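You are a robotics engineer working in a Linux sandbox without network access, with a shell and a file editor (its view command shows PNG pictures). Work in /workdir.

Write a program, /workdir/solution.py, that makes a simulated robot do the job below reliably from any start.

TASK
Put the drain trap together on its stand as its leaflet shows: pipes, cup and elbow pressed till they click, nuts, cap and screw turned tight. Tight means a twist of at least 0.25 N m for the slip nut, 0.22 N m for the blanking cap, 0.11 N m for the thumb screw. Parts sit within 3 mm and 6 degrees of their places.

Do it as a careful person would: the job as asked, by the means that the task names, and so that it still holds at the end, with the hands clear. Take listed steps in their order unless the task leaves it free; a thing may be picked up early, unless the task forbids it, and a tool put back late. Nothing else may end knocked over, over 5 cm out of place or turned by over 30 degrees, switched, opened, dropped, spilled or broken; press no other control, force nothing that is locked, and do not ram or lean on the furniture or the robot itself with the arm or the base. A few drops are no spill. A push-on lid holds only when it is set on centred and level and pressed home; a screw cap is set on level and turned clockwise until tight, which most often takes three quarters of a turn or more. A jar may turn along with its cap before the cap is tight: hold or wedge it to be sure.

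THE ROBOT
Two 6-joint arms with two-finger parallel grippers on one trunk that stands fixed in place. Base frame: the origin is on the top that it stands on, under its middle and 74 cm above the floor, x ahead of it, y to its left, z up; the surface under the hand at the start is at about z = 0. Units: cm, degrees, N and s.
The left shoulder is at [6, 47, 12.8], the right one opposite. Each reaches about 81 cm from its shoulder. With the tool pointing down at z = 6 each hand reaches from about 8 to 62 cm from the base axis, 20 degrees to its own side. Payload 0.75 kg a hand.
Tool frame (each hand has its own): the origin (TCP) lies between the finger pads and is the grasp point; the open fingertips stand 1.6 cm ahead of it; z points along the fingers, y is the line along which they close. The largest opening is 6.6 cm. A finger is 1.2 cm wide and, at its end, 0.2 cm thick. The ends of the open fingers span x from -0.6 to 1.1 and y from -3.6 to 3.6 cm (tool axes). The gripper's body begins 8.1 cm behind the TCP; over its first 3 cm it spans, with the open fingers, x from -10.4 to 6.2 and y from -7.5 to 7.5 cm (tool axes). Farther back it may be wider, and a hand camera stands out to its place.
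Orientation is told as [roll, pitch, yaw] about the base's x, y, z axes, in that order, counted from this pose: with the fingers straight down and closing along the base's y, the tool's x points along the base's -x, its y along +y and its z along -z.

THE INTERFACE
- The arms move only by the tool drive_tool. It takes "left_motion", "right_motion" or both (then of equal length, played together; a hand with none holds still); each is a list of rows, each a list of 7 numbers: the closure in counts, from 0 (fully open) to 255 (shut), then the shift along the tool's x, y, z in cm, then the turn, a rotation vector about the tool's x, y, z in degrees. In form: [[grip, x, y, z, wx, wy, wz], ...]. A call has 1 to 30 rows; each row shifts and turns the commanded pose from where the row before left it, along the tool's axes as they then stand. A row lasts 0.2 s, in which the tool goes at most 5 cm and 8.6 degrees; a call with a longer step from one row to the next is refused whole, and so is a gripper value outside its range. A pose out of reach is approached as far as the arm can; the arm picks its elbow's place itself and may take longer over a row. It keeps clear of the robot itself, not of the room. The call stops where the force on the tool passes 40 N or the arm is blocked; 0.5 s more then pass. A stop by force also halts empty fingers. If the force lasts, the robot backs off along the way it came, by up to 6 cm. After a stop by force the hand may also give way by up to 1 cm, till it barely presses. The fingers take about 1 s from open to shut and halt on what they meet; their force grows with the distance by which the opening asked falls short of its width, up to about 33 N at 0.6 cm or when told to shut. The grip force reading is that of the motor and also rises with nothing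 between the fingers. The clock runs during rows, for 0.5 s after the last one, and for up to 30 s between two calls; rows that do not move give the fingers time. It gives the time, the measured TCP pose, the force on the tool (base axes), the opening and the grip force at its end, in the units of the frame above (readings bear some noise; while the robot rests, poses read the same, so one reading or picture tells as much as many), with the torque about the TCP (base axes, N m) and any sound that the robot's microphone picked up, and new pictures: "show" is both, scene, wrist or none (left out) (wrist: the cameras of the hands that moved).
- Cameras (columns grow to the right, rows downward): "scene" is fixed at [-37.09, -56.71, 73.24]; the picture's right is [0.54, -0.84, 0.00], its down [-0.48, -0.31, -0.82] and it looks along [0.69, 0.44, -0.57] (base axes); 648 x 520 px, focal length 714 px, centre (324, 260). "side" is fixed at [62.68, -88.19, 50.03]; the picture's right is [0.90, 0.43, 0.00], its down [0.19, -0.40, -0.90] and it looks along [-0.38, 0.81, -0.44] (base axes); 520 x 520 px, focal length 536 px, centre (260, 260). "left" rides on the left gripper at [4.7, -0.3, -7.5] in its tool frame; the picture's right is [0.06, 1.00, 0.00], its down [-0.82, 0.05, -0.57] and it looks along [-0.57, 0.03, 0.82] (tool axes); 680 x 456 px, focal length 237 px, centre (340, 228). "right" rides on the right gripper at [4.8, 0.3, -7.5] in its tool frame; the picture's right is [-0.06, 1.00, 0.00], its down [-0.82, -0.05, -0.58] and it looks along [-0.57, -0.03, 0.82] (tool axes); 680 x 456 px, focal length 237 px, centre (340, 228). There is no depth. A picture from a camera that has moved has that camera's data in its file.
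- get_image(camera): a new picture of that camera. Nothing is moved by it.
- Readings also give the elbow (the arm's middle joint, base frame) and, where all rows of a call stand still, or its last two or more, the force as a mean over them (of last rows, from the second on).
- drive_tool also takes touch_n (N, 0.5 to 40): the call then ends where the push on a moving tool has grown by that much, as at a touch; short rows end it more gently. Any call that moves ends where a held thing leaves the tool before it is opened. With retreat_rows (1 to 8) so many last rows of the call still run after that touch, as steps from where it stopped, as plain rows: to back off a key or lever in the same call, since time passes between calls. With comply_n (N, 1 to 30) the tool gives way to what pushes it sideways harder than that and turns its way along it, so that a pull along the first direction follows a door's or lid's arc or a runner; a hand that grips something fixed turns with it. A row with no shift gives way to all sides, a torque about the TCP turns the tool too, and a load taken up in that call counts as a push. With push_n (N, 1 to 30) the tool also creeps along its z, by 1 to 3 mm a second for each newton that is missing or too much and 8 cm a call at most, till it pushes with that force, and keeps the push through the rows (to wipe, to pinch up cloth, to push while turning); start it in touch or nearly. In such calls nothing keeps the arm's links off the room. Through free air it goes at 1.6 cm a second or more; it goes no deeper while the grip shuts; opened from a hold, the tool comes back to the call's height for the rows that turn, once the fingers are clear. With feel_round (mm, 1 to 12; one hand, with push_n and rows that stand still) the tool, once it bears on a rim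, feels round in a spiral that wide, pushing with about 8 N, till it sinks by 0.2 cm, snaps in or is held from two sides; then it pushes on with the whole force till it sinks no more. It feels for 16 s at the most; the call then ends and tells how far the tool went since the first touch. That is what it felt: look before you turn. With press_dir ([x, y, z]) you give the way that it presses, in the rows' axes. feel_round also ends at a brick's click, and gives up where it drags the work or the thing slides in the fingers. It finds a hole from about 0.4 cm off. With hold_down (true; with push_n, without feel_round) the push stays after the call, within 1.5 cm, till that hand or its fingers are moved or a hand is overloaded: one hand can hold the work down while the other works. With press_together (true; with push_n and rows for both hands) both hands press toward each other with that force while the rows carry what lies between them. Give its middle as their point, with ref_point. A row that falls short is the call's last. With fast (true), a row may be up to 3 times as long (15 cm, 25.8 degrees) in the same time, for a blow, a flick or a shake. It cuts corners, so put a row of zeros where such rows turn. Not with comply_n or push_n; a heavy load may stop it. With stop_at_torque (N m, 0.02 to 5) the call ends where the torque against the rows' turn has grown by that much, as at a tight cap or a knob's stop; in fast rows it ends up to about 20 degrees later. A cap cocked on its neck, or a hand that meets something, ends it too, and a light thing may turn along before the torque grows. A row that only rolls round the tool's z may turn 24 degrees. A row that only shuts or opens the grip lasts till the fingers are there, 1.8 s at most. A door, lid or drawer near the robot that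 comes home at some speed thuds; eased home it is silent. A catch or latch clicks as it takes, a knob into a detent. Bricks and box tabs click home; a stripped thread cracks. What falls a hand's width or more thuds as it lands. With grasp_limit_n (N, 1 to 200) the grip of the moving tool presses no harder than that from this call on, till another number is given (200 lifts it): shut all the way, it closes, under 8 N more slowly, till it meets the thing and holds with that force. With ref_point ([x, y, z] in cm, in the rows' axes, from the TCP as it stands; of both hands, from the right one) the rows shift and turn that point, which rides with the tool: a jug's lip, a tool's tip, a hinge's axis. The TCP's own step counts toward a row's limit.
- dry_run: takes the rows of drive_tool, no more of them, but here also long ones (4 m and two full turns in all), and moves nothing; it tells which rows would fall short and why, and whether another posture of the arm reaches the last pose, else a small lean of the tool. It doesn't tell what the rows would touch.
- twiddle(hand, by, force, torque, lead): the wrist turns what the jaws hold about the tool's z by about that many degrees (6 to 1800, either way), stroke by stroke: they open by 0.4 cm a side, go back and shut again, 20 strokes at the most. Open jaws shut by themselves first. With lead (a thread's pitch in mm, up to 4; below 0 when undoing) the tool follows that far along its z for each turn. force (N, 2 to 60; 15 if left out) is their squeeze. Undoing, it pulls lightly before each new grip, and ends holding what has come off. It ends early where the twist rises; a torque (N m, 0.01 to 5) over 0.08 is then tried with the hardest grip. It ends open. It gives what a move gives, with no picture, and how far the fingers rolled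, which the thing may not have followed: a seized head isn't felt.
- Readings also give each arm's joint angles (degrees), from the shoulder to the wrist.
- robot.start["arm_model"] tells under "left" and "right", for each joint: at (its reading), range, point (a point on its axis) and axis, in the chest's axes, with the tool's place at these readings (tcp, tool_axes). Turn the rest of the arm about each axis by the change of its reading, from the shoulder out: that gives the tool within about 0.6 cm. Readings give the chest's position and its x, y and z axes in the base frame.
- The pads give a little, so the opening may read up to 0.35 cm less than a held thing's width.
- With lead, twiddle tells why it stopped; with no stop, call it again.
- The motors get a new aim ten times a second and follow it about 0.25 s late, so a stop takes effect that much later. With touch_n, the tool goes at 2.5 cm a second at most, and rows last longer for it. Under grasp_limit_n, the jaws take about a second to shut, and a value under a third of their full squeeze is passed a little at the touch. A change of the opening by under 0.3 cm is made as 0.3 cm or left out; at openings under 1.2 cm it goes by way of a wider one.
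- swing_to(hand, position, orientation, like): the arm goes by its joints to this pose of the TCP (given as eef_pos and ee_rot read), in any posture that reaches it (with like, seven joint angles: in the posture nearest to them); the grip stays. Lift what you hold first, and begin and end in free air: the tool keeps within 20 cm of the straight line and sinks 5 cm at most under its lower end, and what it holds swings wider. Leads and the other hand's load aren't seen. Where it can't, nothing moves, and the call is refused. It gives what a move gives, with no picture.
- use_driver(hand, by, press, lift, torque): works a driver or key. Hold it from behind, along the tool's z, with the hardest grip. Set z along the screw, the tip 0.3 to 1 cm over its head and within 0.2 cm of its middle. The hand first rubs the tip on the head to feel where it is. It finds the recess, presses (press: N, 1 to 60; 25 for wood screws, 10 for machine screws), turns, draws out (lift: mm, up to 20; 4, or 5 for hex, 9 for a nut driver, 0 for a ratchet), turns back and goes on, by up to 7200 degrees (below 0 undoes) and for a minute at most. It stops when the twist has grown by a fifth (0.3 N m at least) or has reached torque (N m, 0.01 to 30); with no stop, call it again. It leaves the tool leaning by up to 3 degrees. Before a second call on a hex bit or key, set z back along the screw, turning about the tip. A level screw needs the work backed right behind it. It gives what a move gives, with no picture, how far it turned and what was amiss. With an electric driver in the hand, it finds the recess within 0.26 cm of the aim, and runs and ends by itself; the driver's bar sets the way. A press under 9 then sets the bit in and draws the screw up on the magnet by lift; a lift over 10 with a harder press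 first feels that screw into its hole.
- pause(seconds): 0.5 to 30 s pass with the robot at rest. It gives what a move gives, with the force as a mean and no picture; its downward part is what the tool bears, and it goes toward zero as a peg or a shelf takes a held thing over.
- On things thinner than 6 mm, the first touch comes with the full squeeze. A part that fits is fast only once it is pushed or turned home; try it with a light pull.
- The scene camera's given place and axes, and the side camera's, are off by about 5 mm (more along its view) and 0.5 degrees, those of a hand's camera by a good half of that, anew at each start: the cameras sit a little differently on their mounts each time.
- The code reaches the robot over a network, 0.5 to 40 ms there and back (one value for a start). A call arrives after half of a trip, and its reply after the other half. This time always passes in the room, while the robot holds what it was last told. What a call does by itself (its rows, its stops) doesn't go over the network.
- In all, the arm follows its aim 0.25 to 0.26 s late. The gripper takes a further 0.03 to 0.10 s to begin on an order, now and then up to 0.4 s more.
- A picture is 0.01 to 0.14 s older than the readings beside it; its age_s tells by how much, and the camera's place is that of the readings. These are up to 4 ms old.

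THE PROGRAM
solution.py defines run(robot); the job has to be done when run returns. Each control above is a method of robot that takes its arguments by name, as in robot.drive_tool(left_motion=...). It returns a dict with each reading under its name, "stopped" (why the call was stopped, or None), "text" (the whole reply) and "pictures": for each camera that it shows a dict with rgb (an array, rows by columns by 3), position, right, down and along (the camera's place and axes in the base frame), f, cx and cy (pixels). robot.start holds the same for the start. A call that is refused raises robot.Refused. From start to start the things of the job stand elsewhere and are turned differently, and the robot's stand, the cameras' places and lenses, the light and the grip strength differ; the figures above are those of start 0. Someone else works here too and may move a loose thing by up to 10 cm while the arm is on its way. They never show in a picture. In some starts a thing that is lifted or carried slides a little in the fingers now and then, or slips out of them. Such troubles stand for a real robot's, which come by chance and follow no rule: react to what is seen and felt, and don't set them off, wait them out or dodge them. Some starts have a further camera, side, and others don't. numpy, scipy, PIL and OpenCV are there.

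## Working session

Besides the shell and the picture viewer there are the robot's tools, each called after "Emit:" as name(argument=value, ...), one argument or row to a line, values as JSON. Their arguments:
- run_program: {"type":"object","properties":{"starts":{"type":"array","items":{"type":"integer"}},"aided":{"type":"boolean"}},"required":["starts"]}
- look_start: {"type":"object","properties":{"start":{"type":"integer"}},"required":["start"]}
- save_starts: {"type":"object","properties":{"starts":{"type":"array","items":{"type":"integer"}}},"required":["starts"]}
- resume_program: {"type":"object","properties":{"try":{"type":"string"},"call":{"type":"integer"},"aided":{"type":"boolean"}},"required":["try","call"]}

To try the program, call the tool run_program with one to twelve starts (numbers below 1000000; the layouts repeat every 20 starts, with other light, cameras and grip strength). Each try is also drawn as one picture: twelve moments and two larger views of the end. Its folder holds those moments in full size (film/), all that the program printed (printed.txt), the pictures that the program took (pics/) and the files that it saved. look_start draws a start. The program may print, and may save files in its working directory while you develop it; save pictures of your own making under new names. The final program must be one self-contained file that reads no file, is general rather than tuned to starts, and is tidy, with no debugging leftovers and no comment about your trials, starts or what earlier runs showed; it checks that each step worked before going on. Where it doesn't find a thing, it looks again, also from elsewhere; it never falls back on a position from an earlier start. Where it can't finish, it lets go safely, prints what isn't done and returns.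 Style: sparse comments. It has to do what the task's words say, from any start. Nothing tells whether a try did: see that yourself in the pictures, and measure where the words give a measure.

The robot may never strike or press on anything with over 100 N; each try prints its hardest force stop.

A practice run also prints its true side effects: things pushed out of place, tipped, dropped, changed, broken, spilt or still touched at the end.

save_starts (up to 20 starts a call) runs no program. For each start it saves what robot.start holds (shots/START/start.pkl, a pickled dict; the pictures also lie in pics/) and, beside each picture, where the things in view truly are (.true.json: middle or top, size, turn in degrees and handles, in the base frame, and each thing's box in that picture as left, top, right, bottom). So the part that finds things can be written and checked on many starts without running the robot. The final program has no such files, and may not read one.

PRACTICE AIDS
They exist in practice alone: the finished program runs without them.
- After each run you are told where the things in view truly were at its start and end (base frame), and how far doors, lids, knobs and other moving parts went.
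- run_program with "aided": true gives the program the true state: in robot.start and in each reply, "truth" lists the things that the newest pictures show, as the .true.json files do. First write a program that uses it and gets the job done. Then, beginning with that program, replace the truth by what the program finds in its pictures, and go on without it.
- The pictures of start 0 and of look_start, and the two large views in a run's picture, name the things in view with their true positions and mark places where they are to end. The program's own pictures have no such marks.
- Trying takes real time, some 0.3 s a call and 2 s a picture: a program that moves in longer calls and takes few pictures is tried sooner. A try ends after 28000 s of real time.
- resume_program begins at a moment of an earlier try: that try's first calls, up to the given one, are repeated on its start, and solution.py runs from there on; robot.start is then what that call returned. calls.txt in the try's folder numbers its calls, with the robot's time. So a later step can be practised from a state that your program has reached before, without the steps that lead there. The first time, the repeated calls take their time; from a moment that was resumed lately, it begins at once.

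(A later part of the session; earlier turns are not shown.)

```bash
cd /workdir && cat src/g_arm.py src/h_cell.py src/i_find.py
```

```text
# ---------------------------------------------------------------- one arm

FRICTION = np.array([0.12, 0.92, 0.36, 0.2, 0.28, 0.2]) * DEG
SAG = np.array([0, -0.22, 0.03, 0, 0, 0]) * DEG
WANDER = np.r_[np.ones(3) * 0.05, np.ones(3) * 0.12 * DEG]
OPEN = 6.6


def read_pose(reply, hand):
    roll, pitch, yaw = np.array(reply[hand + "_ee_rot"]) * DEG
    return pose(reply[hand + "_eef_pos"], turns(2, yaw) @ turns(1, pitch) @ turns(0, roll) @ DOWN)


def counts(gap):
    return float(np.clip(255 * (1 - gap / OPEN), 0, 255))


class Arm:
    """Drives one arm in the stand's frame, and learns from its camera how its readings are off."""

    def __init__(self, robot, name):
        self.robot, self.name, self.side = robot, name, 1 if name == "left" else -1
        start = robot.start
        self.shoulder = np.round(np.add(start["chest position"], start["arm_model"][name]["point"][1]), 1)
        self.take(start)
        self.reset_aim()
        self.grip, self.held = counts(self.gap), None
        self.given_mount = inv(self.read) @ View(start["pictures"][name]).T
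        self.mount, self.mount_spread = self.given_mount, spread(0.25, 0.25)
        # joint zeros, the shoulder's place, and a lasting and a passing error of the tool
        self.state = np.r_[np.zeros(6), self.shoulder, np.zeros(12)]
        self.doubt = np.diag(np.r_[np.array([1.2, 1, 1, 2.5, 2.5, 2.5]) * DEG, 1.4, 1.4, 0.3, 0.1, 0.1, 0.1, np.ones(3) * 0.3 * DEG, WANDER] ** 2)
        self.seen_at = self.read

    def take(self, reply):
        self.read = read_pose(reply, self.name)
        self.q = solve(self.shoulder, self.read)
        self.gap, self.angles = reply[self.name + "_finger_gap"], list(reply[self.name + "_joint angles"])
        self.force = np.array(reply.get(self.name + "_mean force", reply[self.name + "_wrist_force"]))

    @property
    def joints(self):
        return self.q + self.state[:6]

    @property
    def tool(self):
        return self.forward(self.joints)

    def tip(self):
        d = self.state[9:15] + self.state[15:]
        return pose(d[:3], rot(d[3:]))

    def forward(self, joints):
        return chain(self.state[6:9], joints)[0] @ self.tip()

    def inverse(self, T):
        return solve(self.state[6:9], T @ inv(self.tip()))

    def room(self, joints):
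        """How far the joints are from their limits; below zero they are out of reach."""
        q = joints - self.state[:6]
        return np.minimum(q - LIMITS[:, 0], LIMITS[:, 1] - q).min(-1)

    def within_reach(self, T):
        wrist = apply(T, (0, 0, -WRIST)) - self.state[6:9]
        return shifted(T, wrist * (min(1, 60.1 / norm(wrist)) - 1))

    def learn_mount(self, picture):
        view = View(picture, self.mount)
        view.gap = self.gap
        fit = search([view], finger_edges, np.eye(4), self.mount_spread)
        if fit.score > 0.45:
            self.mount, self.mount_spread = inv(fit.T) @ self.mount, fit.C + spread(0.02, 0.03)

    def look(self, landmarks, blockers, picture=None):
        """A picture whose camera pose is fitted to the landmarks; view.sure is the quality of that fit."""
        picture = picture or self.robot.get_image(camera=self.name)["pictures"][self.name]
        self.read = View(picture).T @ inv(self.given_mount)
        self.q = solve(self.shoulder, self.read)
        way, turn = apart(self.read, self.seen_at)
        self.seen_at, keep = self.read, math.exp(-way / 10 - turn / 0.5)
        fade = np.r_[np.ones(15), np.ones(6) * keep]
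        fade_in = np.r_[np.ones(6) * 0.03 * DEG, np.zeros(9), WANDER] ** 2 * (1.1 - keep * keep)
        self.state, self.doubt = self.state * fade, self.doubt * np.outer(fade, fade) + np.diag(fade_in)
        tool = self.tool
        view, centre = hand_view(picture, self.mount, tool, self.gap), pose(tool[:3, 3])
        axes = np.kron(np.eye(2), tool[:3, :3])
        F = np.hstack([jacobian(self.state[6:9], self.joints), np.eye(6)[:, :3], axes, axes])
        C = F @ self.doubt @ F.T
        rough = np.trace(C[3:, 3:]) > (1.2 * DEG) ** 2

        def edges_of(_, T):
            return view.edges(place_all(landmarks, T @ inv(centre)), place_all(blockers, T @ inv(centre)) + near, 4.0)

        near = place(self.held.shapes, tool @ self.held.in_hand) if self.held else []
        fit = search([view], edges_of, centre, C + spread(0.05, 0.2), 8000 if rough else 600, 6 if rough else 2)
        view.sure = fit.score if fit.count > 40 else 0.0
        if view.sure > (0.42 if rough else 0.3):
            before = np.linalg.inv(C + spread(0.05, 0.2))
            d = untwist(inv(fit.T @ inv(centre)), tool[:3, 3])
            gained = np.linalg.inv(fit.C) - before
            mix = self.doubt @ F.T @ np.linalg.inv(np.eye(6) + gained @ C)
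            self.state = self.state + mix @ np.linalg.solve(fit.C, d)
            self.doubt = self.doubt - mix @ gained @ F @ self.doubt
            for _ in range(2):
                rest = untwist(twist(F @ mix @ np.linalg.solve(fit.C, d), tool[:3, 3]) @ tool @ inv(self.tool), tool[:3, 3])
                self.state = self.state + self.doubt @ F.T @ np.linalg.solve(F @ self.doubt @ F.T, rest)
            view.T = self.tool @ self.mount
        return view

    def send(self, rows, **options):
        reply = self.robot.drive_tool(**{self.name + "_motion": [[float(v) for v in row] for row in rows]}, **options)
        self.take(reply)
        if reply["stopped"] or "push_n" in options or "comply_n" in options:
            self.reset_aim()
        return reply

    def reset_aim(self):
        self.aim, self.slack, self.adrift = self.q.copy(), SAG.copy(), True

    def fix_aim(self):
        """After a stop the commanded pose is known only roughly; a swing to it makes it exact again."""
        if self.adrift:
            T = chain(self.shoulder, self.aim)[0]
            R = T[:3, :3] @ DOWN
            angles = math.atan2(R[2, 1], R[2, 2]), -math.asin(R[2, 0]), math.atan2(R[1, 0], R[0, 0])
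            try:
                reply = self.robot.swing_to(hand=self.name, position=T[:3, 3].tolist(), orientation=[a / DEG for a in angles], like=self.angles)
            except self.robot.Refused:
                return
            self.take(reply)
            self.slack, self.adrift = SAG.copy(), bool(reply["stopped"])

    def rows(self, aims):
        rows = []
        poses = chain(self.shoulder, np.vstack([self.aim, aims]))[0]
        for A, B in zip(poses, poses[1:]):
            step = inv(A) @ B
            d = np.r_[step[:3, 3], rotvec(step[:3, :3]) / DEG]
            n = int(max(norm(d[:3]) / 4.9, norm(d[3:]) / 8.5)) + 1
            rows += [[self.grip, *(rot(-i / n * d[3:] * DEG) @ d[:3] / n), *(d[3:] / n)] for i in range(n)]
        self.aim = aims[-1]
        return rows

    def follow(self, path, rest=0, touching=False, **options):
        """Drives through joint angles, a row each, leading every joint by its friction."""
        path = np.asarray(path) - self.state[:6]
        lead, aims, was = self.aim - self.q - self.slack, [], self.q
        for step, q in zip(np.diff(path, axis=0, prepend=[was]), path):
            lead = np.clip(lead + step * FRICTION / (0.06 * DEG), -FRICTION, FRICTION)
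            aims.append(q + self.slack + lead)
        rows = self.rows(np.array(aims)) + [[self.grip] + [0] * 6] * rest
        for i in range(0, len(rows), 30):
            reply = self.send(rows[i:i + 30], **options)
            if reply["stopped"]:
                return reply
        if touching:
            return reply
        lag = self.aim - self.q - self.slack
        moved = ((self.q - was) * lead > 0) & (np.abs(self.q - was) > 0.15 * DEG) & (np.abs(lead) > 0.9 * FRICTION)
        self.slack = self.slack + np.clip(0.45 * (lag - np.where(moved, lead, np.clip(lag, -FRICTION, FRICTION))), -0.4 * DEG, 0.4 * DEG)
        return reply

    def line(self, T, step=1.5):
        """Joint angles along the straight way to T, eased in and out."""
        now = self.tool
        way, turn = apart(now, T)
        n = int(max(way / step, turn / (5 * DEG))) + 2
        d = untwist(T @ inv(now), now[:3, 3])
        return self.inverse(np.array([twist(d * s, now[:3, 3]) @ now for s in eased(n)]))

    def glide(self, T, step=1.5, **options):
        path = self.line(T, step)
        if self.room(path).min() < -4 * DEG:
            raise Trouble("out of reach")
        return self.follow(path, **options)

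    def settle(self, T, within=0.1, point=(0, 0, 0), scale=(1, 1, 1), tries=4):
        """Glides till a point of the tool is near its place."""
        for _ in range(tries):
            off = norm((apply(T, point) - apply(self.tool, point)) * scale)
            if off < within and apart(T, self.tool)[1] < 1.2 * DEG:
                break
            self.glide(T, rest=1)
        return norm((apply(T, point) - apply(self.tool, point)) * scale)

    def roll(self, degrees, step, **options):
        count = math.ceil(abs(degrees) / step)
        for n in [25] * (count // 25) + [count % 25]:
            self.aim = self.aim + [0, 0, 0, 0, 0, degrees * DEG * n / count]
            reply = self.send([[self.grip, 0, 0, 0, 0, 0, degrees / count]] * n + [[self.grip] + [0] * 6] * 2, **options)
            if reply["stopped"]:
                break
        return reply

    def relax(self):
        self.send(self.rows((self.q + self.slack)[None]))

    def fingers(self, gap, limit=200):
        self.grip = counts(gap)
        return self.send([[self.grip] + [0] * 6] * 2, grasp_limit_n=limit)


def eased(n):
    s = np.arange(1, n + 1) / n
    return s - 0.7 * np.sin(2 * math.pi * s) / (2 * math.pi)


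# ---------------------------------------------------------------- both arms in the room

LINK = [Lathe([(0, -4), (r, -3), (r, n + 3), (0, n + 4)]) for r, n in ((3.8, 30.6), (3.6, 30.0))]


class Cell:
    """The arms, the parts and what is known of their places."""

    def __init__(self, robot):
        self.robot, self.parts = robot, make_parts()
        self.arms = [Arm(robot, hand) for hand in HANDS]
        self.rng = np.random.default_rng(1)
        self.fixed = LANDMARKS + SCREENS + ROOM

    def other(self, arm):
        return self.arms[arm is self.arms[0]]

    def find_stand(self):
        pegged = [solid for part in self.parts if part.T is not None for solid in part.solids()]
        pictures = self.robot.start["pictures"]
        for attempt in range(4):
            views = [View(pictures[name]) for name in (("scene",), ("scene", "side"), HANDS, ("scene",))[attempt] if name in pictures]
            wide = 1 + attempt // 2
            fit = max((search(views, lambda view, T: view.edges(place_all(LANDMARKS + pegged, T), (), 6.0),
                              pose((31 + x, y, 0), turns(2, yaw * DEG)), spread((2.5, 2.5, 0.4), (0.4, 0.4, 2)), 2500, 1)
                       for x in range(-9 * wide, 9 * wide + 1, 6) for y in range(-12 * wide, 12 * wide + 1, 6)
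                       for yaw in ((0,) if attempt < 3 else (-12, -6, 6, 12))), key=lambda fit: fit.score)
            if fit.score > 0.45:
                break
            pictures = {name: self.robot.get_image(camera=name)["pictures"][name] for name in pictures}
        else:
            raise Trouble("the trap's stand is not in view")
        yaw = math.atan2(fit.T[1, 0], fit.T[0, 0])
        base = inv(pose(fit.T[:3, 3] * [1, 1, 0], turns(2, yaw)))
        feet = [rod(arm.shoulder * [1, 1, 0], arm.shoulder * [1, 1, 0.2], 11) for arm in self.arms]
        self.fixed = self.fixed + place([rod((0, 0, 0), (0, 0, 12), 7), rod((0, 0, 6), (-22, 0, 60), 4)] + feet, base)
        for arm in self.arms:
            arm.state[0], arm.state[6:9] = -yaw, apply(base, arm.shoulder)
            arm.learn_mount(pictures[arm.name])
            self.look(arm, pictures[arm.name])

    def arm_solids(self, arm, joints=None):
        joints = arm.joints if joints is None else joints
        _, elbow, wrist, _ = chain(arm.state[6:9], joints)
        tool = arm.forward(joints)
        links = [(link, pose(a, align(EZ, b - a))) for link, a, b in zip(LINK, (arm.state[6:9], elbow), (elbow, wrist))]
        return links + hand_solids(tool, arm.gap) + (arm.held.solids(tool @ arm.held.in_hand) if arm.held else [])

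    def part_solids(self, but=()):
        held = [arm.held for arm in self.arms]
        return [solid for part in self.parts if part.T is not None and part not in but and part not in held for solid in part.solids()]

    def obstacles(self, arm=None, but=()):
        return self.fixed + self.part_solids(but) + (self.arm_solids(self.other(arm)) if arm else [])

    def free(self, arm, joints, solids, gap=None, loaded=True):
        """The clearance of the arm, and of what it holds, for each set of joint angles."""
        centres, radii = hand_balls(max(arm.gap, OPEN * (1 - arm.grip / 255)) if gap is None else gap)
        if arm.held and loaded:
            skin = apply(arm.held.in_hand, arm.held.skin)
            centres, radii = np.vstack([centres, skin]), np.r_[radii, np.full(len(skin), 0.1)]
        T, elbow, wrist, _ = chain(arm.state[6:9], joints)
        s = np.linspace(0.17, 1, 6)[:, None]
        links = np.concatenate([wrist[:, None] + s * (elbow - wrist)[:, None], elbow[:, None] + s[:3] * (arm.state[6:9] - elbow)[:, None]], 1)
        return clearance(solids, np.concatenate([spread_over(T @ arm.tip(), centres), links], 1), np.r_[radii, np.full(9, 5.0)])

    def look(self, arm, picture=None):
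        known = [part for part in self.parts if part.done]
        return arm.look(LANDMARKS + [solid for part in known for solid in part.solids()],
                        SCREENS + self.part_solids(known) + self.arm_solids(self.other(arm)), picture)

    def route(self, arm, goal, solids, margin=1.5):
        """Joint angles to go by, so that the arm gets to the goal clear of everything."""
        start = arm.joints
        ends = [(arm.forward(j), min(margin, float(self.free(arm, j[None], solids)[0]) - 0.15)) for j in (start, goal)]

        def passable(a, b):
            joints = np.linspace(a, b, int(np.abs((b - a) * [55, 55, 50, 25, 25, 12]).sum() / 2.0) + 3)
            T = arm.forward(joints)
            need = margin
            for end, least in ends:
                way = np.linalg.norm(T[:, :3, 3] - end[:3, 3], axis=1) + 5 * np.linalg.norm(T[:, :3, :3] - end[:3, :3], axis=(1, 2))
                need = np.minimum(need, least + 0.2 * np.maximum(way - 1, 0))
            return all((self.free(arm, joints[k], solids) >= need[k]).all() for k in (slice(2, None, 5), slice(None)) if len(joints[k]))

        if passable(start, goal):
            return [goal]
        before, after = [(start, [])], [(goal, [goal])]
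        for k in range(70):
            for tree, rival in ((before, after), (after, before)):
                if k < 5:
                    node, way = tree[0] if k < 2 else tree[-1]
                    via = arm.inverse(arm.within_reach(shifted(arm.forward(tree[0][0]), (4, 9, 15, 22, 30)[k] * EZ)))
                else:
                    node, way = tree[self.rng.integers(len(tree))]
                    via = node + self.rng.uniform(0, 0.7, 6) * (rival[-1][0] - node) + self.rng.normal(size=6) * [0.15, 0.15, 0.2, 0.3, 0.3, 0.4]
                if arm.room(via) < 0 or via[4] < 0.2 or not passable(node, via):
                    continue
                way = way + [via] if tree is before else [via] + way
                tree.append((via, way))
                for far, rest in sorted(rival, key=lambda entry: norm(entry[0] - via))[:6]:
                    if passable(via, far):
                        path = [start] + (way + rest if tree is before else rest + way)
                        for i in range(len(path) - 2, 0, -1):
                            if passable(path[i - 1], path[i + 1]):
                                del path[i]
                        return path[1:]
        raise Trouble("no free way for the %s arm" % arm.name)

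    def travel(self, arm, T, but=()):
        arm.fix_aim()
        goal = arm.inverse(T)
        if arm.room(goal) < -3 * DEG:
            raise Trouble("out of reach")
        path, was = [], arm.joints
        for via in self.route(arm, goal, self.obstacles(arm, but)):
            poses = arm.forward(np.linspace(was, via, 9))
            way, turn = np.sum([apart(A, B) for A, B in zip(poses, poses[1:])], 0)
            path += list(was + eased(int(max(way / 2.8, turn / (5.5 * DEG))) + 2)[:, None] * (via - was))
            was = via
        reply = arm.follow(path, rest=1)
        if reply["stopped"]:
            raise Trouble("the %s arm was stopped on its way: %s" % (arm.name, reply["stopped"]))

    def park(self, arm):
        T = pose(arm.state[6:9] + [25, -arm.side * 9, 13], turns(2, -arm.side * 0.5) @ DOWN)
        if apart(arm.tool, T)[0] > 3:
            self.travel(arm, T)


# ---------------------------------------------------------------- finding loose parts

def postures(part):
    """The ways in which a part may be turned where it lies."""
    tilts = {"long pipe": (0, 78, 90, 102, 180), "short pipe": (0, 75, 90, 105, 180), "thumb screw": (72, 90, 108, 180),
             "waste cup": (0, 16, 32, 52, 70, 88, 106, 124, 164, 180), "outlet elbow": (74, 90, 106),
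             "strainer dome": (0, 16, 74, 90, 106, 180)}.get(part.name, (0, 15, 30) if part.half < 0.4 else (0, 16, 32, 48, 90, 164, 180))
    rolls = [(tilt, roll) for tilt in tilts for roll in ((-90, 90) if len(part.spins) == 1 else (0,))]
    if len(part.spins) == 1:
        rolls += [(90, roll) for roll in (-110, -70, 70, 110, 180)] + [(0.1, 0), (50, 0)]
    found = []
    for tilt, roll in rolls:
        count = 24 if len(part.spins) == 1 else max(1, round(24 * math.sin(tilt * DEG)))
        found += list(turns(2, np.arange(count) * 2 * math.pi / count) @ turns(1, tilt * DEG) @ turns(2, roll * DEG))
    return found


def resting(part, R, xy):
    """The height of a part's middle when it rests, turned by R, at each place xy."""
    skin = part.skin @ R.T
    skin = skin[skin[:, 2] < skin[:, 2].min() + 2.2]
    return (ground(np.asarray(xy)[..., None, :] + skin[:, :2]) - skin[:, 2]).max(-1)


def dropped(part, T):
    return pose((T[0, 3], T[1, 3], resting(part, T[:3, :3], T[:2, 3])), T[:3, :3])


def upright_spin(part, T):
    """The same pose, spun about the part's axis so that its y is level."""
    if len(part.spins) == 1 or abs(T[2, 2]) > 0.9995:
        return T
    return T @ pose(R=turns(2, math.atan2(T[2, 1], T[2, 0])))


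def locate(part, views, xy, blockers):
    """The best pose of a part that lies near xy."""
    grid = np.stack(np.meshgrid(*[np.arange(-4, 5) * 0.3] * 2), -1).reshape(-1, 2) + xy
    ranked = []
    for R in postures(part):
        places = np.c_[grid, resting(part, R, grid)]
        T, value, total = pose(places[len(places) // 2], R), 0, 1e-6
        for view in views[:2]:
            X, tangent, w = view.edges(part.solids(T), (), 5.0)
            if len(X):
                uv, n, G = view.lines(X, tangent, T[:3, 3])
                way = np.rint(np.arctan2(n[:, 1], n[:, 0]) * 8 / math.pi).astype(int) % 8
                ij = ((uv[:, :, None] + G[:, :, :3] @ (places - T[:3, 3]).T) / 2 + 0.5).astype(int)
                maps = view.maps()
                value = value + w @ maps[way[:, None], np.clip(ij[:, 1], 0, maps.shape[1] - 1), np.clip(ij[:, 0], 0, maps.shape[2] - 1)]
                total += w.sum()
        ranked.append((np.max(value) / total, pose(places[np.argmax(value)], R)))
    ranked.sort(key=lambda entry: -entry[0])
    fits = [refine(views, edges_for(part.shapes, blockers), T, spread((0.3, 0.3, 0.15), 7), reach=4) for _, T in ranked[:8]]
    return max(fits, key=lambda fit: fit.score)
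```

```bash
cd /workdir && cat src/j_plan.py src/k_handle.py src/l_fit.py
```

```text
# ---------------------------------------------------------------- choosing grips

HAND_OVER = 2.0
SPREAD_OPEN = 1.5


class Grips:
    """The ways to hold one part: tool poses in its frame, and what each costs from there to its seat."""

    def __init__(self, cell, part):
        self.cell, self.part = cell, part
        frames = [(pose((0, 0, height - part.half)), width, depth) for height, width, depth in part.holds]
        if len(part.spins) == 1:
            frames = [(pose((0, 0, z - part.half), turns(2, a * DEG)), 3.56, 0.6) for z, n in ((3.0, 2), (0.8, 8)) for a in np.arange(n) * 360 / n]
            frames += [(part.shapes[1].at @ pose((0, 0, 2.6), turns(2, a * DEG)), 2.5, 0.7) for a in range(0, 360, 45)]
        tilts = np.r_[-7, 7, np.arange(-165, 181, 15)] * DEG
        G = np.array([F @ pose(R=DOWN @ turns(1, tilt)) @ pose((-part.offset, 0, -depth)) for F, _, depth in frames for tilt in tilts])
        width = np.repeat([w for _, w, _ in frames], len(tilts))
        balls = np.array([apply(T, hand_balls(w + 0.5)[0]) for T, w in zip(G, width)])
        fits = clearance(part.solids(np.eye(4)), balls, hand_balls(0)[1]) > -0.02
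        self.G, self.width = G[fits], width[fits]
        self.spun = np.array([pose(R=turns(2, a)) for a in part.spins])
        self.meetings = {}
        self.outlook = self.seating = {arm: self.seat_costs(arm, self.G, self.width).min(1) for arm in cell.arms}
        for _ in range(2):
            self.outlook = {arm: np.minimum(self.outlook[arm], self.via(self.outlook[cell.other(arm)])) for arm in cell.arms}

    def rate(self, arm, tools, width, solids, worth=None):
        """What tool poses cost for nearness to the joints' limits and to obstacles."""
        joints = arm.inverse(tools)
        room = np.minimum(arm.room(joints), joints[:, 4] - 0.25)
        cost = np.full(len(tools), np.inf)
        use = (room > 0) & (True if worth is None else worth)
        for w in np.unique(width[use]):
            k = np.flatnonzero(use & (width == w))
            free = self.cell.free(arm, joints[k], solids, min(w, OPEN), False)
            cost[k] = np.where(free > 0, 0.6 * np.exp(-free / 0.25) + 0.8 * np.exp(-room[k] / (8 * DEG)), np.inf)
        return cost

    def seat_costs(self, arm, G, width):
        """For each grip and spin, the cost of taking the part down onto its seat."""
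        tools = (self.part.seat @ self.spun @ G[:, None]).reshape(-1, 4, 4)
        width, tilt = np.repeat(width, len(self.spun)), np.arccos(np.clip(-tools[:, 2, 2], -1, 1))
        solids = self.cell.obstacles(but=[self.part])
        cost = self.rate(arm, tools, width + 0.8, solids, tilt < self.part.lean)
        tools[:, 2, 3] += self.part.lift
        cost += 0.5 * self.rate(arm, tools, width + 0.8, solids, np.isfinite(cost))
        return (cost + self.part.fussy * tilt / self.part.lean).reshape(len(G), -1)

    def meeting(self, G, width):
        """For a hand that holds the part by G, the cost of the other hand's coming to each grip and spin."""
        solids = hand_solids(G, width) + hand_solids(G, min(width + 1, OPEN))[-2:]
        cost = np.empty((len(self.G), len(self.spun)))
        for w in np.unique(self.width):
            centres, radii = hand_balls(min(w + SPREAD_OPEN, OPEN))
            tools = (self.spun @ self.G[self.width == w][:, None]).reshape(-1, 4, 4)
            free = clearance(solids, spread_over(tools, centres), radii, 1.5).reshape(-1, len(self.spun))
            cost[self.width == w] = np.where(free > 0.25, HAND_OVER + 1.5 * np.exp(-free / 0.5), np.inf)
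        return cost

    def via(self, onward):
        cost = np.full(len(self.G), np.inf)
        for k in np.argsort(onward)[:5]:
            if k not in self.meetings:
                self.meetings[k] = self.meeting(self.G[k], self.width[k]).min(1)
            cost = np.minimum(cost, onward[k] + self.meetings[k])
        return cost

    def pick(self, arms, shun=()):
        """The best arm, grip and opening for taking the part from where it lies."""
        part, best = self.part, (np.inf,)
        grips = (self.spun @ self.G[:, None]).reshape(-1, 4, 4)
        tools, width = part.T @ grips, np.repeat(self.width, len(self.spun))
        lean, slant = np.arccos(np.clip(-tools[:, 2, 2], -1, 1)), np.abs(tools[:, 2, 1])
        solids = self.cell.obstacles(but=[part])
        for arm in arms:
            onward = np.minimum(np.repeat(self.outlook[arm], len(self.spun)), 20)
            for spare, penalty in ((SPREAD_OPEN, 0), (0.8, 0.8)):
                cost = self.rate(arm, tools, width + spare, solids, (lean < 62 * DEG) & (slant < 0.62))
                cost += 0.5 * self.rate(arm, tools @ pose((0, 0, -5)), width + spare, solids, np.isfinite(cost))
                cost += 0.5 * self.rate(arm, tools, width - 0.3, solids, np.isfinite(cost))
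                cost += onward + penalty + 0.7 * lean ** 2 + 1.5 * slant
                for hand, T in shun:
                    cost += 2.0 * (hand is arm) * np.exp(-np.linalg.norm(tools[:, :3, :3] - T[:3, :3], axis=(1, 2)) ** 2 / 0.3)
                k = int(np.argmin(cost))
                if cost[k] < best[0]:
                    best = cost[k], arm, grips[k], width[k], min(width[k] + spare, OPEN)
        if not np.isfinite(best[0]):
            raise Trouble("no grip reaches the " + part.name)
        return best[1:]

    def exchange(self, giver):
        """Where the giver is to hold the part, and the grip by which the other hand takes it."""
        cell, taker, held = self.cell, self.cell.other(giver), inv(self.part.in_hand)
        cost = self.meeting(held, giver.gap + 0.15) + np.minimum(self.outlook[taker], 20)[:, None]
        count = 1500
        places = np.tile(np.eye(4), (count, 1, 1))
        places[:, :3, :3] = turns(2, cell.rng.uniform(-4, 4, count)) @ turns(1, np.arccos(cell.rng.uniform(0, 1, count))) @ turns(2, cell.rng.uniform(-4, 4, count)) @ DOWN
        middle = (giver.state[7] + taker.state[7]) / 2
        places[:, :3, 3] = cell.rng.uniform((-15, middle - 12, 7), (12, middle + 12, 18), (count, 3))
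        solids, best = cell.obstacles(but=[self.part]), (np.inf,)
        giving = self.rate(giver, places, np.full(count, giver.gap), solids) + 0.12 * places[:, 2, 3]
        giving += 0.5 * self.rate(giver, places @ pose((0, 0, -6)), np.full(count, giver.gap + 1), solids, np.isfinite(giving))
        giving[clearance(solids, spread_over(places @ self.part.in_hand, self.part.skin[::3]), far=3.0) < 2.5] = np.inf
        for k in np.argsort(cost, axis=None)[:16]:
            i, j = np.unravel_index(k, cost.shape)
            if cost[i, j] + giving.min() >= best[0]:
                break
            G, width = self.spun[j] @ self.G[i], np.full(count, self.width[i] + SPREAD_OPEN)
            tools = places @ self.part.in_hand @ G
            total = cost[i, j] + giving + self.rate(taker, tools, width, solids, np.isfinite(giving))
            total += 0.5 * self.rate(taker, tools @ pose((0, 0, -6)), width, solids, np.isfinite(total))
            for n in np.argsort(total)[:4]:
                if total[n] < best[0] and cell.free(taker, taker.inverse(tools[n][None] @ pose((0, 0, -6))), cell.arm_solids(giver, giver.inverse(places[n])))[0] > 1:
                    best = total[n], places[n], G, self.width[i]
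        if not np.isfinite(best[0]):
            raise Trouble("the %s cannot be passed to the other hand" % self.part.name)
        return best[1:]


# ---------------------------------------------------------------- taking, passing and carrying parts

def note(*words):
    pass


class Handler(Cell):
    def watch(self, arm, part, doubt):
        """Looks at a part that is not in this hand, and corrects its pose."""
        view, giver = self.look(arm), self.other(arm)
        blockers = SCREENS + LANDMARKS + self.part_solids([part]) + hand_solids(giver.tool, giver.gap)
        fit = search([view], edges_for(part.shapes, blockers), part.T, doubt, 1200, 3)
        note("watch", arm.name, part.name, view, fit, untwist(fit.T @ inv(part.T), part.T[:3, 3]))
        return fit

    def grab(self, arm, part, G, width, opening):
        """Comes to the part along the fingers, watching it, and closes on it."""
        passed = self.other(arm).held is part
        arm.grip = counts(opening)
        self.travel(arm, part.T @ G @ pose((0, 0, -5.5)))
        for back, doubt in ((2.4, spread(0.4, 5) if passed else spread((0.5, 0.5, 0.12), 5)), (0, spread(0.15, 2))):
            fit = self.watch(arm, part, doubt)
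            if fit.score < 0.2:
                raise Trouble("the %s is not where it was" % part.name)
            part.T = fit.T
            arm.glide(part.T @ G @ pose((0, 0, -back)), 1.0, rest=1)
        off = arm.settle(part.T @ G, 0.13, tries=3)
        T = inv(arm.tool) @ part.T
        reply = arm.fingers(width - 0.25, 6) if part.kind == "ring" else arm.fingers(0)
        note("grab", off, arm.gap, width, reply)
        if abs(arm.gap - width + 0.1) > 0.6:
            raise Trouble("the fingers missed the " + part.name)
        T[:3, :3] = align(T[:3, 2], T[:3, 2] * [1, 0, 1]) @ T[:3, :3] if abs(G[2, 1]) < 0.01 else T[:3, :3]
        T[1, 3] = inv(G)[1, 3]
        arm.held, part.in_hand = part, T

    def check_hold(self, arm, doubt=1.0):
        """Looks at how the part lies in the fingers."""
        part, view = arm.held, self.look(arm)
        tool = arm.tool
        C = spread(np.array([0.2, 0.06, 0.2]) * doubt, np.array([1.5, 4, 1.5]) * doubt, tool[:3, :3])
        fit = search([view], edges_for(part.shapes), tool @ part.in_hand, C, 800, 3)
        note("hold", arm.name, part.name, view, fit, untwist(inv(tool) @ fit.T @ inv(part.in_hand), part.in_hand[:3, 3]))
        if fit.score > 0.25:
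            part.in_hand = inv(tool) @ fit.T
        return fit

    def pick(self, grips):
        part = grips.part
        part.T = upright_spin(part, part.T)
        arm, G, width, opening = grips.pick(self.arms)
        self.park(self.other(arm))
        self.grab(arm, part, G, width, opening)
        arm.glide(arm.within_reach(shifted(arm.tool, 4.5 * EZ)), 1.0, rest=1)
        self.check_hold(arm)
        return arm

    def hand_over(self, grips, giver):
        part, taker = grips.part, self.other(giver)
        T, G, width = grips.exchange(giver)
        self.travel(giver, T)
        self.check_hold(giver)
        part.T = giver.tool @ part.in_hand
        self.grab(taker, part, G, width, min(width + SPREAD_OPEN, OPEN))
        giver.held = None
        self.let_go(giver, 1.2, 7)
        self.check_hold(taker)
        self.park(giver)
        return taker

    def let_go(self, arm, wider, back):
        if arm.held:
            arm.held.T, arm.held = arm.tool @ arm.held.in_hand, None
        arm.fingers(min(arm.gap + wider, OPEN))
        arm.glide(arm.within_reach(arm.tool @ pose((0, 0, -back))), 1.0, rest=1)

    def fetch(self, part):
        """Takes the part up, into a hand that can bring it to its seat. Gives that arm and the part's pose there."""
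        grips = Grips(self, part)
        arm = next((arm for arm in self.arms if arm.held is part), None) or self.pick(grips)
        for _ in range(4):
            held = inv(part.in_hand)
            cost = grips.seat_costs(arm, held[None], np.array([arm.gap + 0.1]))[0]
            if cost.min() < (grips.meeting(held, arm.gap + 0.15).min(1) + grips.outlook[self.other(arm)]).min() + 0.3:
                return arm, part.seat @ grips.spun[np.argmin(cost)]
            arm = self.hand_over(grips, arm)
        raise Trouble("no grip brings the %s to its place" % part.name)

    def aim_over(self, arm, seat):
        """Brings the held part just over its seat."""
        part = arm.held
        self.park(self.other(arm))
        self.travel(arm, arm.within_reach(shifted(seat, (part.lift + 0.8) * EZ) @ inv(part.in_hand)))
        for height in (part.lift - 0.3, part.lift - 0.6):
            self.check_hold(arm, 0.6)
            arm.settle(shifted(seat, height * EZ) @ inv(part.in_hand), 0.07, apply(part.in_hand, (0, 0, -part.half)), (1, 1, 0.3))


# ---------------------------------------------------------------- fitting parts

class Fitter(Handler):
    def height(self, arm):
        part = arm.held
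        return (arm.tool @ part.in_hand)[2, 3] - part.seat[2, 3]

    def lower(self, arm, seat, goal):
        """Takes the held part straight down to a height over its seat; gives how far it stays short."""
        part = arm.held
        for height in np.linspace(self.height(arm), goal, int((self.height(arm) - goal) / 0.7) + 2)[1:]:
            arm.glide(shifted(seat, height * EZ) @ inv(part.in_hand), 0.5, rest=2, touching=height < part.lift - 0.9)
            note("down", height, (arm.tool @ part.in_hand)[:3, 3] - seat[:3, 3], arm.force)
            if self.height(arm) > height + 0.55:
                break
        return self.height(arm) - goal

    def feel(self, arm, force):
        reply = arm.send([[arm.grip] + [0] * 6] * 10, push_n=force, feel_round=3, press_dir=(-arm.tool[2, :3]).tolist())
        note("felt", self.height(arm), arm.force)
        return reply

    def put(self, part):
        arm, seat = self.fetch(part)
        note("held", part)
        self.aim_over(arm, seat)
        note("over", part)
        short = self.lower(arm, seat, part.start - 0.1)
        if part.kind == "push":
            self.feel(arm, 20)
        elif short > 0.5 and part.kind != "ring":
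            self.feel(arm, 8)
        self.check_hold(arm)
        note("down", part)
        arm.relax()
        self.let_go(arm, 1.2, part.lift - part.start + 2)
        guess = part.T
        part.T = shifted(part.seat, max(min(part.start, 1), 0) * EZ)
        fit = self.watch(arm, part, spread((0.15, 0.15, 0.8), 3))
        part.T = fit.T
        note("put", part)

    def turning_grip(self, part):
        """The arm, the grip along the part's axis, and how far that grip can turn on from there."""
        height, width, depth = part.holds[0]
        grips, best = Grips(self, part), (np.inf,)
        G = grips.spun[::-1] @ pose((0, 0, height + depth - part.half), DOWN)
        solids = self.obstacles(but=[part])
        for arm in self.arms:
            cost = np.maximum(*[grips.rate(arm, T @ G, np.full(len(G), width + 1.3), solids) for T in (part.T, shifted(part.seat, -0.4 * EZ))])
            roll = arm.inverse(part.T @ G)[:, 5]
            for first in range(len(G)):
                for n in range(4, 18):
                    span = (first + np.arange(n + 1)) % len(G)
                    value = cost[span].max() + 2.0 / n
                    if roll[span[-1]] > roll[first] and value < best[0]:
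                        best = value, arm, G[first], n * 15
        note("turner", best[0], best[-1])
        if not np.isfinite(best[0]):
            raise Trouble("no hand reaches the %s to turn it" % part.name)
        return best[1:]

    def twist_felt(self, arm, reply):
        return float(-arm.tool[:3, 2] @ reply[arm.name + "_torque"])

    def tighten(self, part):
        width = part.holds[0][1]
        part.T = pose(part.T[:3, 3])
        arm, G, sweep = self.turning_grip(part)
        self.park(self.other(arm))
        self.grab(arm, part, G, width, min(width + 1.3, OPEN))
        turned = 0
        for _ in range(30):
            start, below = arm.q[5], self.height(arm)
            arm.glide(shifted(arm.tool, -0.15 * EZ), touching=True)
            reply = arm.roll(sweep, 12 if below > 0.45 else 6, stop_at_torque=0.07 + 0.3 * part.torque)
            turned += (arm.q[5] - start) / DEG
            note("stroke", turned, arm.tool[:3, 3], arm.force, self.twist_felt(arm, reply))
            tight = False
            if reply["stopped"]:
                for _ in range(12):
                    reply = arm.roll(1.5, 1.5)
                    note("snug", self.twist_felt(arm, reply), (arm.aim - arm.q)[5] / DEG)
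                    if self.twist_felt(arm, reply) > 1.3 * part.torque + 0.07:
                        tight = True
                        break
            arm.relax()
            part.T, arm.held = pose((arm.tool @ part.in_hand)[:3, 3]), None
            arm.fingers(min(arm.gap + 1.1, OPEN))
            if tight:
                break
            arm.roll((start - arm.aim[5]) / DEG, 20)
            part.T = pose(self.watch(arm, part, spread(0.15, 1.5)).T[:3, 3])
            note("turning", part)
            arm.settle(part.T @ G, 0.15, tries=3)
            arm.relax()
            arm.fingers(0)
            arm.held, part.in_hand = part, inv(arm.tool) @ part.T
        self.let_go(arm, 0, part.lift + 1)
        part.T = self.watch(arm, part, spread(0.2, 2)).T
        note("tight", part)
```

```bash
cd /workdir && cat dev/harness.py dev/x3.py dev/mk.sh dev/sv.py dev/ck.py dev/dv.py
```

```text
# ================= development harness
import pickle,json,glob,time,traceback
np.set_printoptions(precision=2,suppress=True,linewidth=200)
class Spy:
    def __init__(s,robot,n=0):
        s.r,s.n,s.start,s.Refused,s.t,s.truth=robot,n,robot.start,robot.Refused,0,None
    def __getattr__(s,name):
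        def call(**k):
            s.n+=1
            try: r=getattr(s.r,name)(**k)
            except s.Refused as e: LOG.write('   #%d %s REFUSED %s\n'%(s.n,name,str(e)[:300]));raise
            s.t=r.get('t',s.t)
            if r.get('truth'): s.truth=r['truth']
            o={a:b for a,b in k.items() if 'motion' not in a and a not in('hand','seconds','stop_at_torque','press_dir','grasp_limit_n','position','orientation','like')}
            extra=[l for l in r.get('text','').split('\n') if not l.startswith(('left_','right_','t:','chest')) and 'joints allow a turn' not in l and not l.startswith('stops so far')]
            if name!='get_image' and (extra or o): LOG.write('   #%d t%.0f %s %s: %s\n'%(s.n,s.t,name,o or '',' | '.join(extra).replace('; the commanded pose is now the measured one','')[:500]));LOG.flush()
            return r
        return call
LOG=open('log.txt','w');VIEWS=open('views.pkl','wb');JOB=[None]
def note(*words):
    out=[];rec={}
    if isinstance(words[-1],Part):
        tell(JOB[0],words[-1],words[0])
        if words[0] in('held','over','put'): checkpoint(JOB[0],'%s%d'%(words[0],JOB[0].parts.index(words[-1])))
        return
    for w in words:
        if isinstance(w,View): rec['view']=w;out.append('sure %.2f'%getattr(w,'sure',0))
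        elif isinstance(w,Fit): rec['fit']=w;out.append('score %.2f n%d'%(w.score,w.count))
        elif isinstance(w,dict): out.append('F %s %s'%(w['left_finger_force'],w['right_finger_force']))
        elif isinstance(w,np.ndarray) and w.shape==(6,): out.append('%s %s'%(w[:3].round(2),(w[3:]/DEG).round(1)))
        elif isinstance(w,(float,np.floating)): out.append('%.2f'%w)
        else: out.append(str(w))
    job=JOB[0];LOG.write('#%d '%job.robot.n+' '.join(out)+'\n');LOG.flush()
    if 'view' in rec:
        v=rec['view'];pickle.dump(dict(n=job.robot.n,words=[w for w in words if isinstance(w,str)],png=cv2.imencode('.png',v.rgb)[1],T=v.T,free=np.packbits(v.free),f=v.f,c=v.c,sure=getattr(v,'sure',0),
            fit=rec['fit'].T if 'fit' in rec else None,score=rec['fit'].score if 'fit' in rec else 0,tools={a.name:(a.tool,a.gap) for a in job.arms},parts=[(p.T,p.done) for p in job.parts]),VIEWS);VIEWS.flush()
def checkpoint(job,tag):
    keep=lambda d:{k:v for k,v in d.items() if k not in('robot','held')}
    st={k:v for k,v in job.robot.start.items() if k!='truth'}
    if not os.path.exists('start.pkl'): pickle.dump(st,open('start.pkl','wb'))
    pickle.dump(dict(n=job.robot.n,arms=[keep(a.__dict__) for a in job.arms],held=[job.parts.index(a.held) if a.held else None for a in job.arms],
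        parts=[{k:v for k,v in p.__dict__.items() if k in STATE} for p in job.parts],base=job.fixed[-1][1]@inv(job.fixed[-1][0].at)),open('ck_%s.pkl'%tag,'wb'))
    LOG.write('== checkpoint %s at call %d, t %.0f, cpu %.0f\n'%(tag,job.robot.n,job.robot.t,time.process_time()));LOG.flush()
STATE=('T','in_hand','done','placed','seat')
def begin(robot,make,resume=None):
    spy=Spy(robot)
    if resume:
        run_,tag=resume;ck=pickle.load(open('/workdir/runs/%s/ck_%s.pkl'%(run_,tag),'rb'));spy.start=pickle.load(open('/workdir/runs/%s/start.pkl'%run_,'rb'))
    job=JOB[0]=make(spy)
    if resume:
        spy.n=ck['n']
        for a,d,h in zip(job.arms,ck['arms'],ck['held']): a.__dict__.update({'adrift':True,**d});a.held=None if h is None else job.parts[h]
        for p,d in zip(job.parts,ck['parts']): p.__dict__.update({k:v for k,v in d.items() if k!='seat' or d['done']})
        feet=[rod(a.shoulder*[1,1,0],a.shoulder*[1,1,.2],11) for a in job.arms]
        job.fixed=job.fixed+place([rod((0,0,0),(0,0,12),7),rod((0,0,6),(-22,0,60),4)]+feet,ck['base'])
    return job
def truth_of(s):
    out=[]
    for f in glob.glob(f'/workdir/shots/{s%20}/pics/*.true.json'):
        j=json.load(open(f))
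        for t in (j if isinstance(j,list) else j['things']):
            if not any(o['name']==t['name'] and o['centre']==t['centre'] for o in out): out.append(t)
    by={t['name']:np.array(t['centre']) for t in out}
    c=(by['waste gasket']-[-3.5,20,0] if 'waste gasket' in by else by['trap stand'])*[1,1,0]
    return [dict(t,centre=np.array(t['centre'])-c) for t in out],c
START=int(os.getcwd().split('start')[-1].split('_')[0]) if 'start' in os.getcwd() else int(os.environ.get('START',7))
def tell(job,part,tag=''):
    c=truth_of(START)[1]
    ts=[t for t in job.robot.truth or [] if t['name']==part.name]
    if ts:
        ref=next((a.tool@part.in_hand for a in job.arms if a.held is part),part.T)[:3,3];t=min(ts,key=lambda t:norm(t['centre']-c-ref))
        note('TRUE',tag,part.name,t['centre']-c,'tilt',t['tilt'],'yaw',t['yaw'],'believed',ref,'seat',part.seat[:3,3])
def survey(job):
    views=[]
    for arm in job.arms:
        job.park(job.other(arm));arm.grip=0
        for x,y,pitch in((0,18,2),(0,33,2),(13,33,12),(13,20,12),(12,7,14)):
            T=arm.within_reach(pose((x,arm.side*y,21),DOWN@turns(1,-pitch*DEG)))
            job.travel(arm,T);v=job.look(arm);note('survey',arm.name,v);views.append(v)
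    return views
def aided_find(job,views):
    tr=[dict(t) for t in truth_of(START)[0]];c=truth_of(START)[1]
    for t in tr:
        new=[np.array(u['centre'])-c for u in job.robot.truth or [] if u['name']==t['name'] and norm(np.array(u['centre'])-c-t['centre'])<4]
        if new: t['centre']=new[0]
    for p in job.parts:
        if p.T is None:
            t=max((t for t in tr if t['name']==p.name),key=lambda t:t['centre'][1]);tr=[x for x in tr if x is not t]
            vs=sorted([v for v in views if v.look_up(v.free,v.project(t['centre'])[0]+np.array([[0,0],[20,0],[-20,0],[0,20],[0,-20]])).all()],key=lambda v:norm(v.eye-t['centre']))[:3]
            f=locate(p,vs,t['centre'][:2],SCREENS+LANDMARKS);p.T=f.T
            note('found',p.name,f,len(vs),f.T[:3,3]-t['centre'],'tilt',angle(f.T[:3,2],EZ)/DEG,t['tilt'])

MOVES=open('moves.pkl','wb');_follow=Arm.follow
def _logged(self,path,rest=0,**o):
    e=dict(arm=self.name,n=self.robot.n,q0=self.q.copy(),aim0=self.aim.copy(),slack=self.slack.copy(),path=np.asarray(path)-self.state[:6],rest=rest,o=o,adrift=self.adrift,t0=self.robot.t)
    r=_follow(self,path,rest,**o);e.update(q1=self.q.copy(),aim1=self.aim.copy(),t1=self.robot.t,stopped=r['stopped'],force=self.force,torque=r[self.name+'_torque']);pickle.dump(e,MOVES);MOVES.flush();return r
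Arm.follow=_logged
def guarded(f):
    def run(robot):
        try: f(robot)
        except Exception: t=traceback.format_exc();LOG.write(t[-900:]);LOG.flush();print(t.strip().split('\n')[-1])
    return run

@guarded
def run(robot):
    job=begin(robot,Fitter,RESUME)
    if not RESUME: job.find_stand();aided_find(job,survey(job));checkpoint(job,'found')
    for k,part in enumerate(job.parts):
        if part.done: continue
        if not(RESUME and RESUME[1]=='put%d'%k): job.put(part)
        if part.kind=='thread': job.tighten(part)
        part.done=True;checkpoint(job,'done%d'%k)
#!/bin/bash
# mk.sh NAME [run tag]
cd /workdir; { cat src/[a-y]_*.py dev/harness.py; if [ -n "$2" ]; then echo "RESUME=('$2','$3')"; else echo "RESUME=None"; fi; cat dev/$1.py; } > solution.py; python3 -c "compile(open('solution.py').read(),'s','exec')"
if [ -n "$2" ]; then grep "checkpoint $3 " runs/$2/log.txt; fi
"""sv.py RUN sel [scale] [crop]: show logged views. sel = comma list of call numbers or a word"""
import sys;sys.path.insert(0,'/workdir/dev')
from dv import *
G=load('a','b','c','d','e','f')
def recs(run):
    f=open(glob.glob(f'/workdir/runs/{run}*/views.pkl')[0],'rb');out=[]
    while True:
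        try: out.append(pickle.load(f))
        except Exception: return out
def vw(e):
    rgb=cv2.imdecode(e['png'],1)
    v=G['View'](dict(rgb=rgb,f=e['f'],cx=e['c'][0]+.5,cy=e['c'][1]+.5),e['T']);v.free=np.unpackbits(e['free'])[:rgb.shape[0]*rgb.shape[1]].reshape(rgb.shape[:2]).copy();v.e=e;v.sure=e['sure'];return v
if __name__=='__main__':
    run,sel=sys.argv[1:3];scale=float(sys.argv[3]) if len(sys.argv)>3 else .7;half=int(sys.argv[4]) if len(sys.argv)>4 else 0
    over=len(sys.argv)<=5
    R=recs(run);R=[e for e in R if (str(e['n']) in sel.split(',') or any(s in ' '.join(e['words']) for s in sel.split(',') if not s.isdigit()))]
    parts=G['make_parts']();ims=[]
    for e in R:
        v=vw(e);sets=[];p=next((p for p in parts if p.name in e['words']),None)
        blk=G['SCREENS']
        sets=[v.edges(G['LANDMARKS'],blk,9.)[0]] if over else []
        crop=None
        if p is not None and e['fit'] is not None:
            if over: sets.append(v.edges(p.solids(e['fit']),(),6.)[0])
            if half: u=v.project(e['fit'][:3,3])[0];crop=(u[0]-half,u[1]-half,u[0]+half,u[1]+half)
        elif half: u=v.project(G['INLET']+[0,0,3])[0];crop=(u[0]-half,u[1]-half,u[0]+half,u[1]+half)
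        ims.append(draw(v,sets,scale,crop))
    cols=max(1,int(1500//ims[0].shape[1]))
    sheet(ims,'/workdir/v/s.png',cols,['%d %s %.2f %.2f'%(e['n'],' '.join(e['words'])[:22],e['sure'],e['score']) for e in R])
"""offline job from a checkpoint"""
import sys,os;sys.path.insert(0,'/workdir/dev')
from dv import *
G=load('a','b','c','d','e','f','g','h','i','j','k','l','m');globals().update(G)
class R0:
    def __init__(s,st): s.start=st
def job_at(run,tag,cls=None):
    run=glob.glob(f'/workdir/runs/{run}*')[0]
    ck=pickle.load(open(f'{run}/ck_{tag}.pkl','rb'));job=(cls or Handler)(R0(pickle.load(open(f'{run}/start.pkl','rb'))))
    for a,d,h in zip(job.arms,ck['arms'],ck['held']): a.__dict__.update(d);a.held=None if h is None else job.parts[h]
    for p,d in zip(job.parts,ck['parts']): p.__dict__.update({k:v for k,v in d.items() if k!='seat' or d['done']})
    feet=[rod(a.shoulder*[1,1,0],a.shoulder*[1,1,.2],11) for a in job.arms]
    job.fixed=job.fixed+place([rod((0,0,0),(0,0,12),7),rod((0,0,6),(-22,0,60),4)]+feet,ck['base'])
    return job
import pickle,json,glob,sys,time
import numpy as np,cv2
from scipy.spatial.transform import Rotation as Rot
np.set_printoptions(precision=3,suppress=True,linewidth=170)
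def load(*names):
    g={}
    for n in names:
        for f in sorted(glob.glob(f'/workdir/src/{n}*.py')): exec(compile(open(f).read(),f,'exec'),g)
    return g
def tool_read(r,h):
    T=np.eye(4);T[:3,:3]=Rot.from_euler('xyz',r[h+'_ee_rot'],degrees=True).as_matrix()@np.diag([-1.,1,-1]);T[:3,3]=r[h+'_eef_pos'];return T
def draw(view,sets,scale=2,crop=None,gamma=1):
    im=view.rgb
    if gamma!=1: im=(255*(im/255.)**gamma).astype(np.uint8)
    x0,y0,x1,y1=crop or (0,0,im.shape[1],im.shape[0])
    x0,y0,x1,y1=map(int,(x0,y0,x1,y1))
    im=cv2.copyMakeBorder(im,400,400,400,400,cv2.BORDER_CONSTANT)[y0+400:y1+400,x0+400:x1+400]
    im=cv2.resize(im,None,fx=scale,fy=scale,interpolation=cv2.INTER_CUBIC)
    cols=[(0,255,0),(255,0,255),(255,0,0),(0,255,255),(255,255,0)]
    for i,X in enumerate(sets):
        if len(X)==0: continue
        uv=(view.project(X)[0]+0.5-[x0,y0])*scale-0.5
        for u,v in uv:
            if abs(u)<1e4 and abs(v)<1e4: cv2.circle(im,(int(round(u*8)),int(round(v*8))),7,cols[i%5],-1,cv2.LINE_8,3)
    return im
def sheet(ims,out,cols=3,labels=None):
    h=max(i.shape[0] for i in ims);w=max(i.shape[1] for i in ims)
    W=np.zeros((h*((len(ims)+cols-1)//cols),w*min(cols,len(ims)),3),np.uint8)
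    for k,im in enumerate(ims):
        y,x=(k//cols)*h,(k%cols)*w;W[y:y+im.shape[0],x:x+im.shape[1]]=im
        if labels:
            cv2.putText(W,str(labels[k]),(x+3,y+13),0,0.45,(0,0,0),3);cv2.putText(W,str(labels[k]),(x+3,y+13),0,0.45,(255,255,0),1)
    cv2.imwrite(out,W[...,::-1])
def mount_of(g,r,h):
    M=g['inv'](tool_read(r,h))@g['View'](r['pictures'][h]).T
    v=g['View'](r['pictures'][h],M);v.gap=r[h+'_finger_gap']
    f=g['search']([v],g['finger_edges'],np.eye(4),g['spread'](0.25,0.25))
    return g['inv'](f.T)@M
def hough(views,Ts,rs,zs,n=48):
    """mean edge evidence for circles (r,z) about the z axis of Ts"""
    acc=np.zeros((len(zs),len(rs)));cnt=np.zeros_like(acc)
    th=np.arange(n)*2*np.pi/n
    Z,R,TH=np.meshgrid(zs,rs,th,indexing='ij')
    X=np.stack([R*np.cos(TH),R*np.sin(TH),Z],-1).reshape(-1,3);t=np.stack([-np.sin(TH),np.cos(TH),0*Z],-1).reshape(-1,3)
    for v,T in zip(views,Ts):
        Xw=X@T[:3,:3].T+T[:3,3];uv,dep=v.project(Xw);u2=v.project(Xw+1e-3*t@T[:3,:3].T)[0]-uv
        nn=np.c_[-u2[:,1],u2[:,0]]/(np.linalg.norm(u2,axis=1)[:,None]+1e-12)
        def g(o):
            at=(uv+o*nn).astype(np.float32).reshape(len(zs),-1,2)
            J=cv2.remap(v.tensor(),at,None,cv2.INTER_LINEAR).reshape(-1,3)
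            a=J[:,0]*nn[:,0]**2+2*J[:,1]*nn[:,0]*nn[:,1]+J[:,2]*nn[:,1]**2
            return a,J
        a,J=g(0);s=np.maximum(3*a-2*(J[:,0]+J[:,2]),0);s=s/(s+25)*np.clip(a/(np.maximum(g(-1)[0],g(1)[0])+1e-3),0,1.3)**2
        ok=(v.look_up(v.free,uv)>0)&(dep>2)
        acc+=(s*ok).reshape(len(zs),len(rs),n).mean(2);cnt+=ok.reshape(len(zs),len(rs),n).mean(2)
    return acc/np.maximum(cnt,1e-6)
def show_map(H,rs,zs,px=100,outline=None):
    im=cv2.applyColorMap((255*np.clip((H-np.percentile(H,30))/(H.max()-np.percentile(H,30)),0,1)).astype(np.uint8),cv2.COLORMAP_INFERNO)[::-1,:,::-1]
    k=px*(rs[1]-rs[0]);im=cv2.resize(np.ascontiguousarray(im),None,fx=k,fy=k,interpolation=cv2.INTER_LINEAR)
    to=lambda r,z:(int((r-rs[0])*px+k/2),int((zs[-1]-z)*px+k/2))
    for z in np.arange(np.ceil(zs[0]*2)/2,zs[-1],.5): cv2.putText(im,'%.1f'%z,to(rs[0],z-.04),0,.4,(255,255,255));cv2.line(im,to(rs[0]+.3,z),to(rs[0]+.4,z),(255,255,255))
    for r in np.arange(np.ceil(rs[0]*2)/2,rs[-1],.5): cv2.line(im,to(r,zs[0]),to(r,zs[0]+.1),(255,255,255));cv2.putText(im,'%.1f'%r,to(r-.1,zs[0]+.13),0,.4,(255,255,255))
    if outline is not None: cv2.polylines(im,[np.array([to(*p[:2]) for p in outline])],True,(0,255,0),1)
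    return im
def hpeaks(H,rs,zs,k=8):
    m=(H==cv2.dilate(H,np.ones((7,5))));i,j=np.nonzero(m);o=np.argsort(-H[i,j])[:k]
    return [(round(float(rs[j[a]]),2),round(float(zs[i[a]]),2),round(float(H[i[a],j[a]]),2)) for a in o]
def total_score(make,P,items,sig=.8):
    sh=make(P);a=b=0
    for v,T,blk in items:
        X,t,w=v.edges([(s,T@s.at) for s in sh],blk,4.)
        if not len(X): continue
        uv,n,_=v.lines(X,t,T[:3,3]);o,s=v.peaks(uv,n,3)
        a+=(s*np.exp(-.5*(o/sig)**2)).max(1)@w-.3*w.sum();b+=w.sum()
    return a,b
def tune(make,P,items,keys,steps=(.08,.04,.02)):
    for st in steps:
        for k in keys:
            xs=P[k]+st*np.arange(-2,3);ys=[total_score(make,{**P,k:x},items)[0] for x in xs]
            P[k]=round(float(xs[int(np.argmax(ys))]),3)
    a,b=total_score(make,P,items);return a/b+.3
def view_of(G,e):
    v=G['View'](dict(rgb=e['rgb'],f=e['f'],cx=e['c'][0]+.5,cy=e['c'][1]+.5),e['T']);v.free=e['free'];v.e=e;return v
def truth_of(s):
    """true things of a layout in the stand frame"""
    out=[]
    for f in glob.glob(f'/workdir/shots/{s%20}/pics/*.true.json'):
        j=json.load(open(f))
        for t in (j if isinstance(j,list) else j['things']):
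            if not any(o['name']==t['name'] and o['centre']==t['centre'] for o in out): out.append(t)
    by={t['name']:np.array(t['centre']) for t in out}
    c=(by['waste gasket']-[-3.5,20,0] if 'waste gasket' in by else by['trap stand'])*[1,1,0]
    return [dict(t,centre=np.array(t['centre'])-c) for t in out],c
def true_pose(G,part,t,az=None):
    """a rough pose from a truth entry; the azimuth of a tilt is unknown"""
    import math
    return G['pose'](t['centre'],G['turns'](2,math.radians(t['yaw'] if az is None else az))@G['turns'](1,math.radians(t['tilt']))@G['turns'](2,math.pi/2*(len(part.spins)==1)))
```

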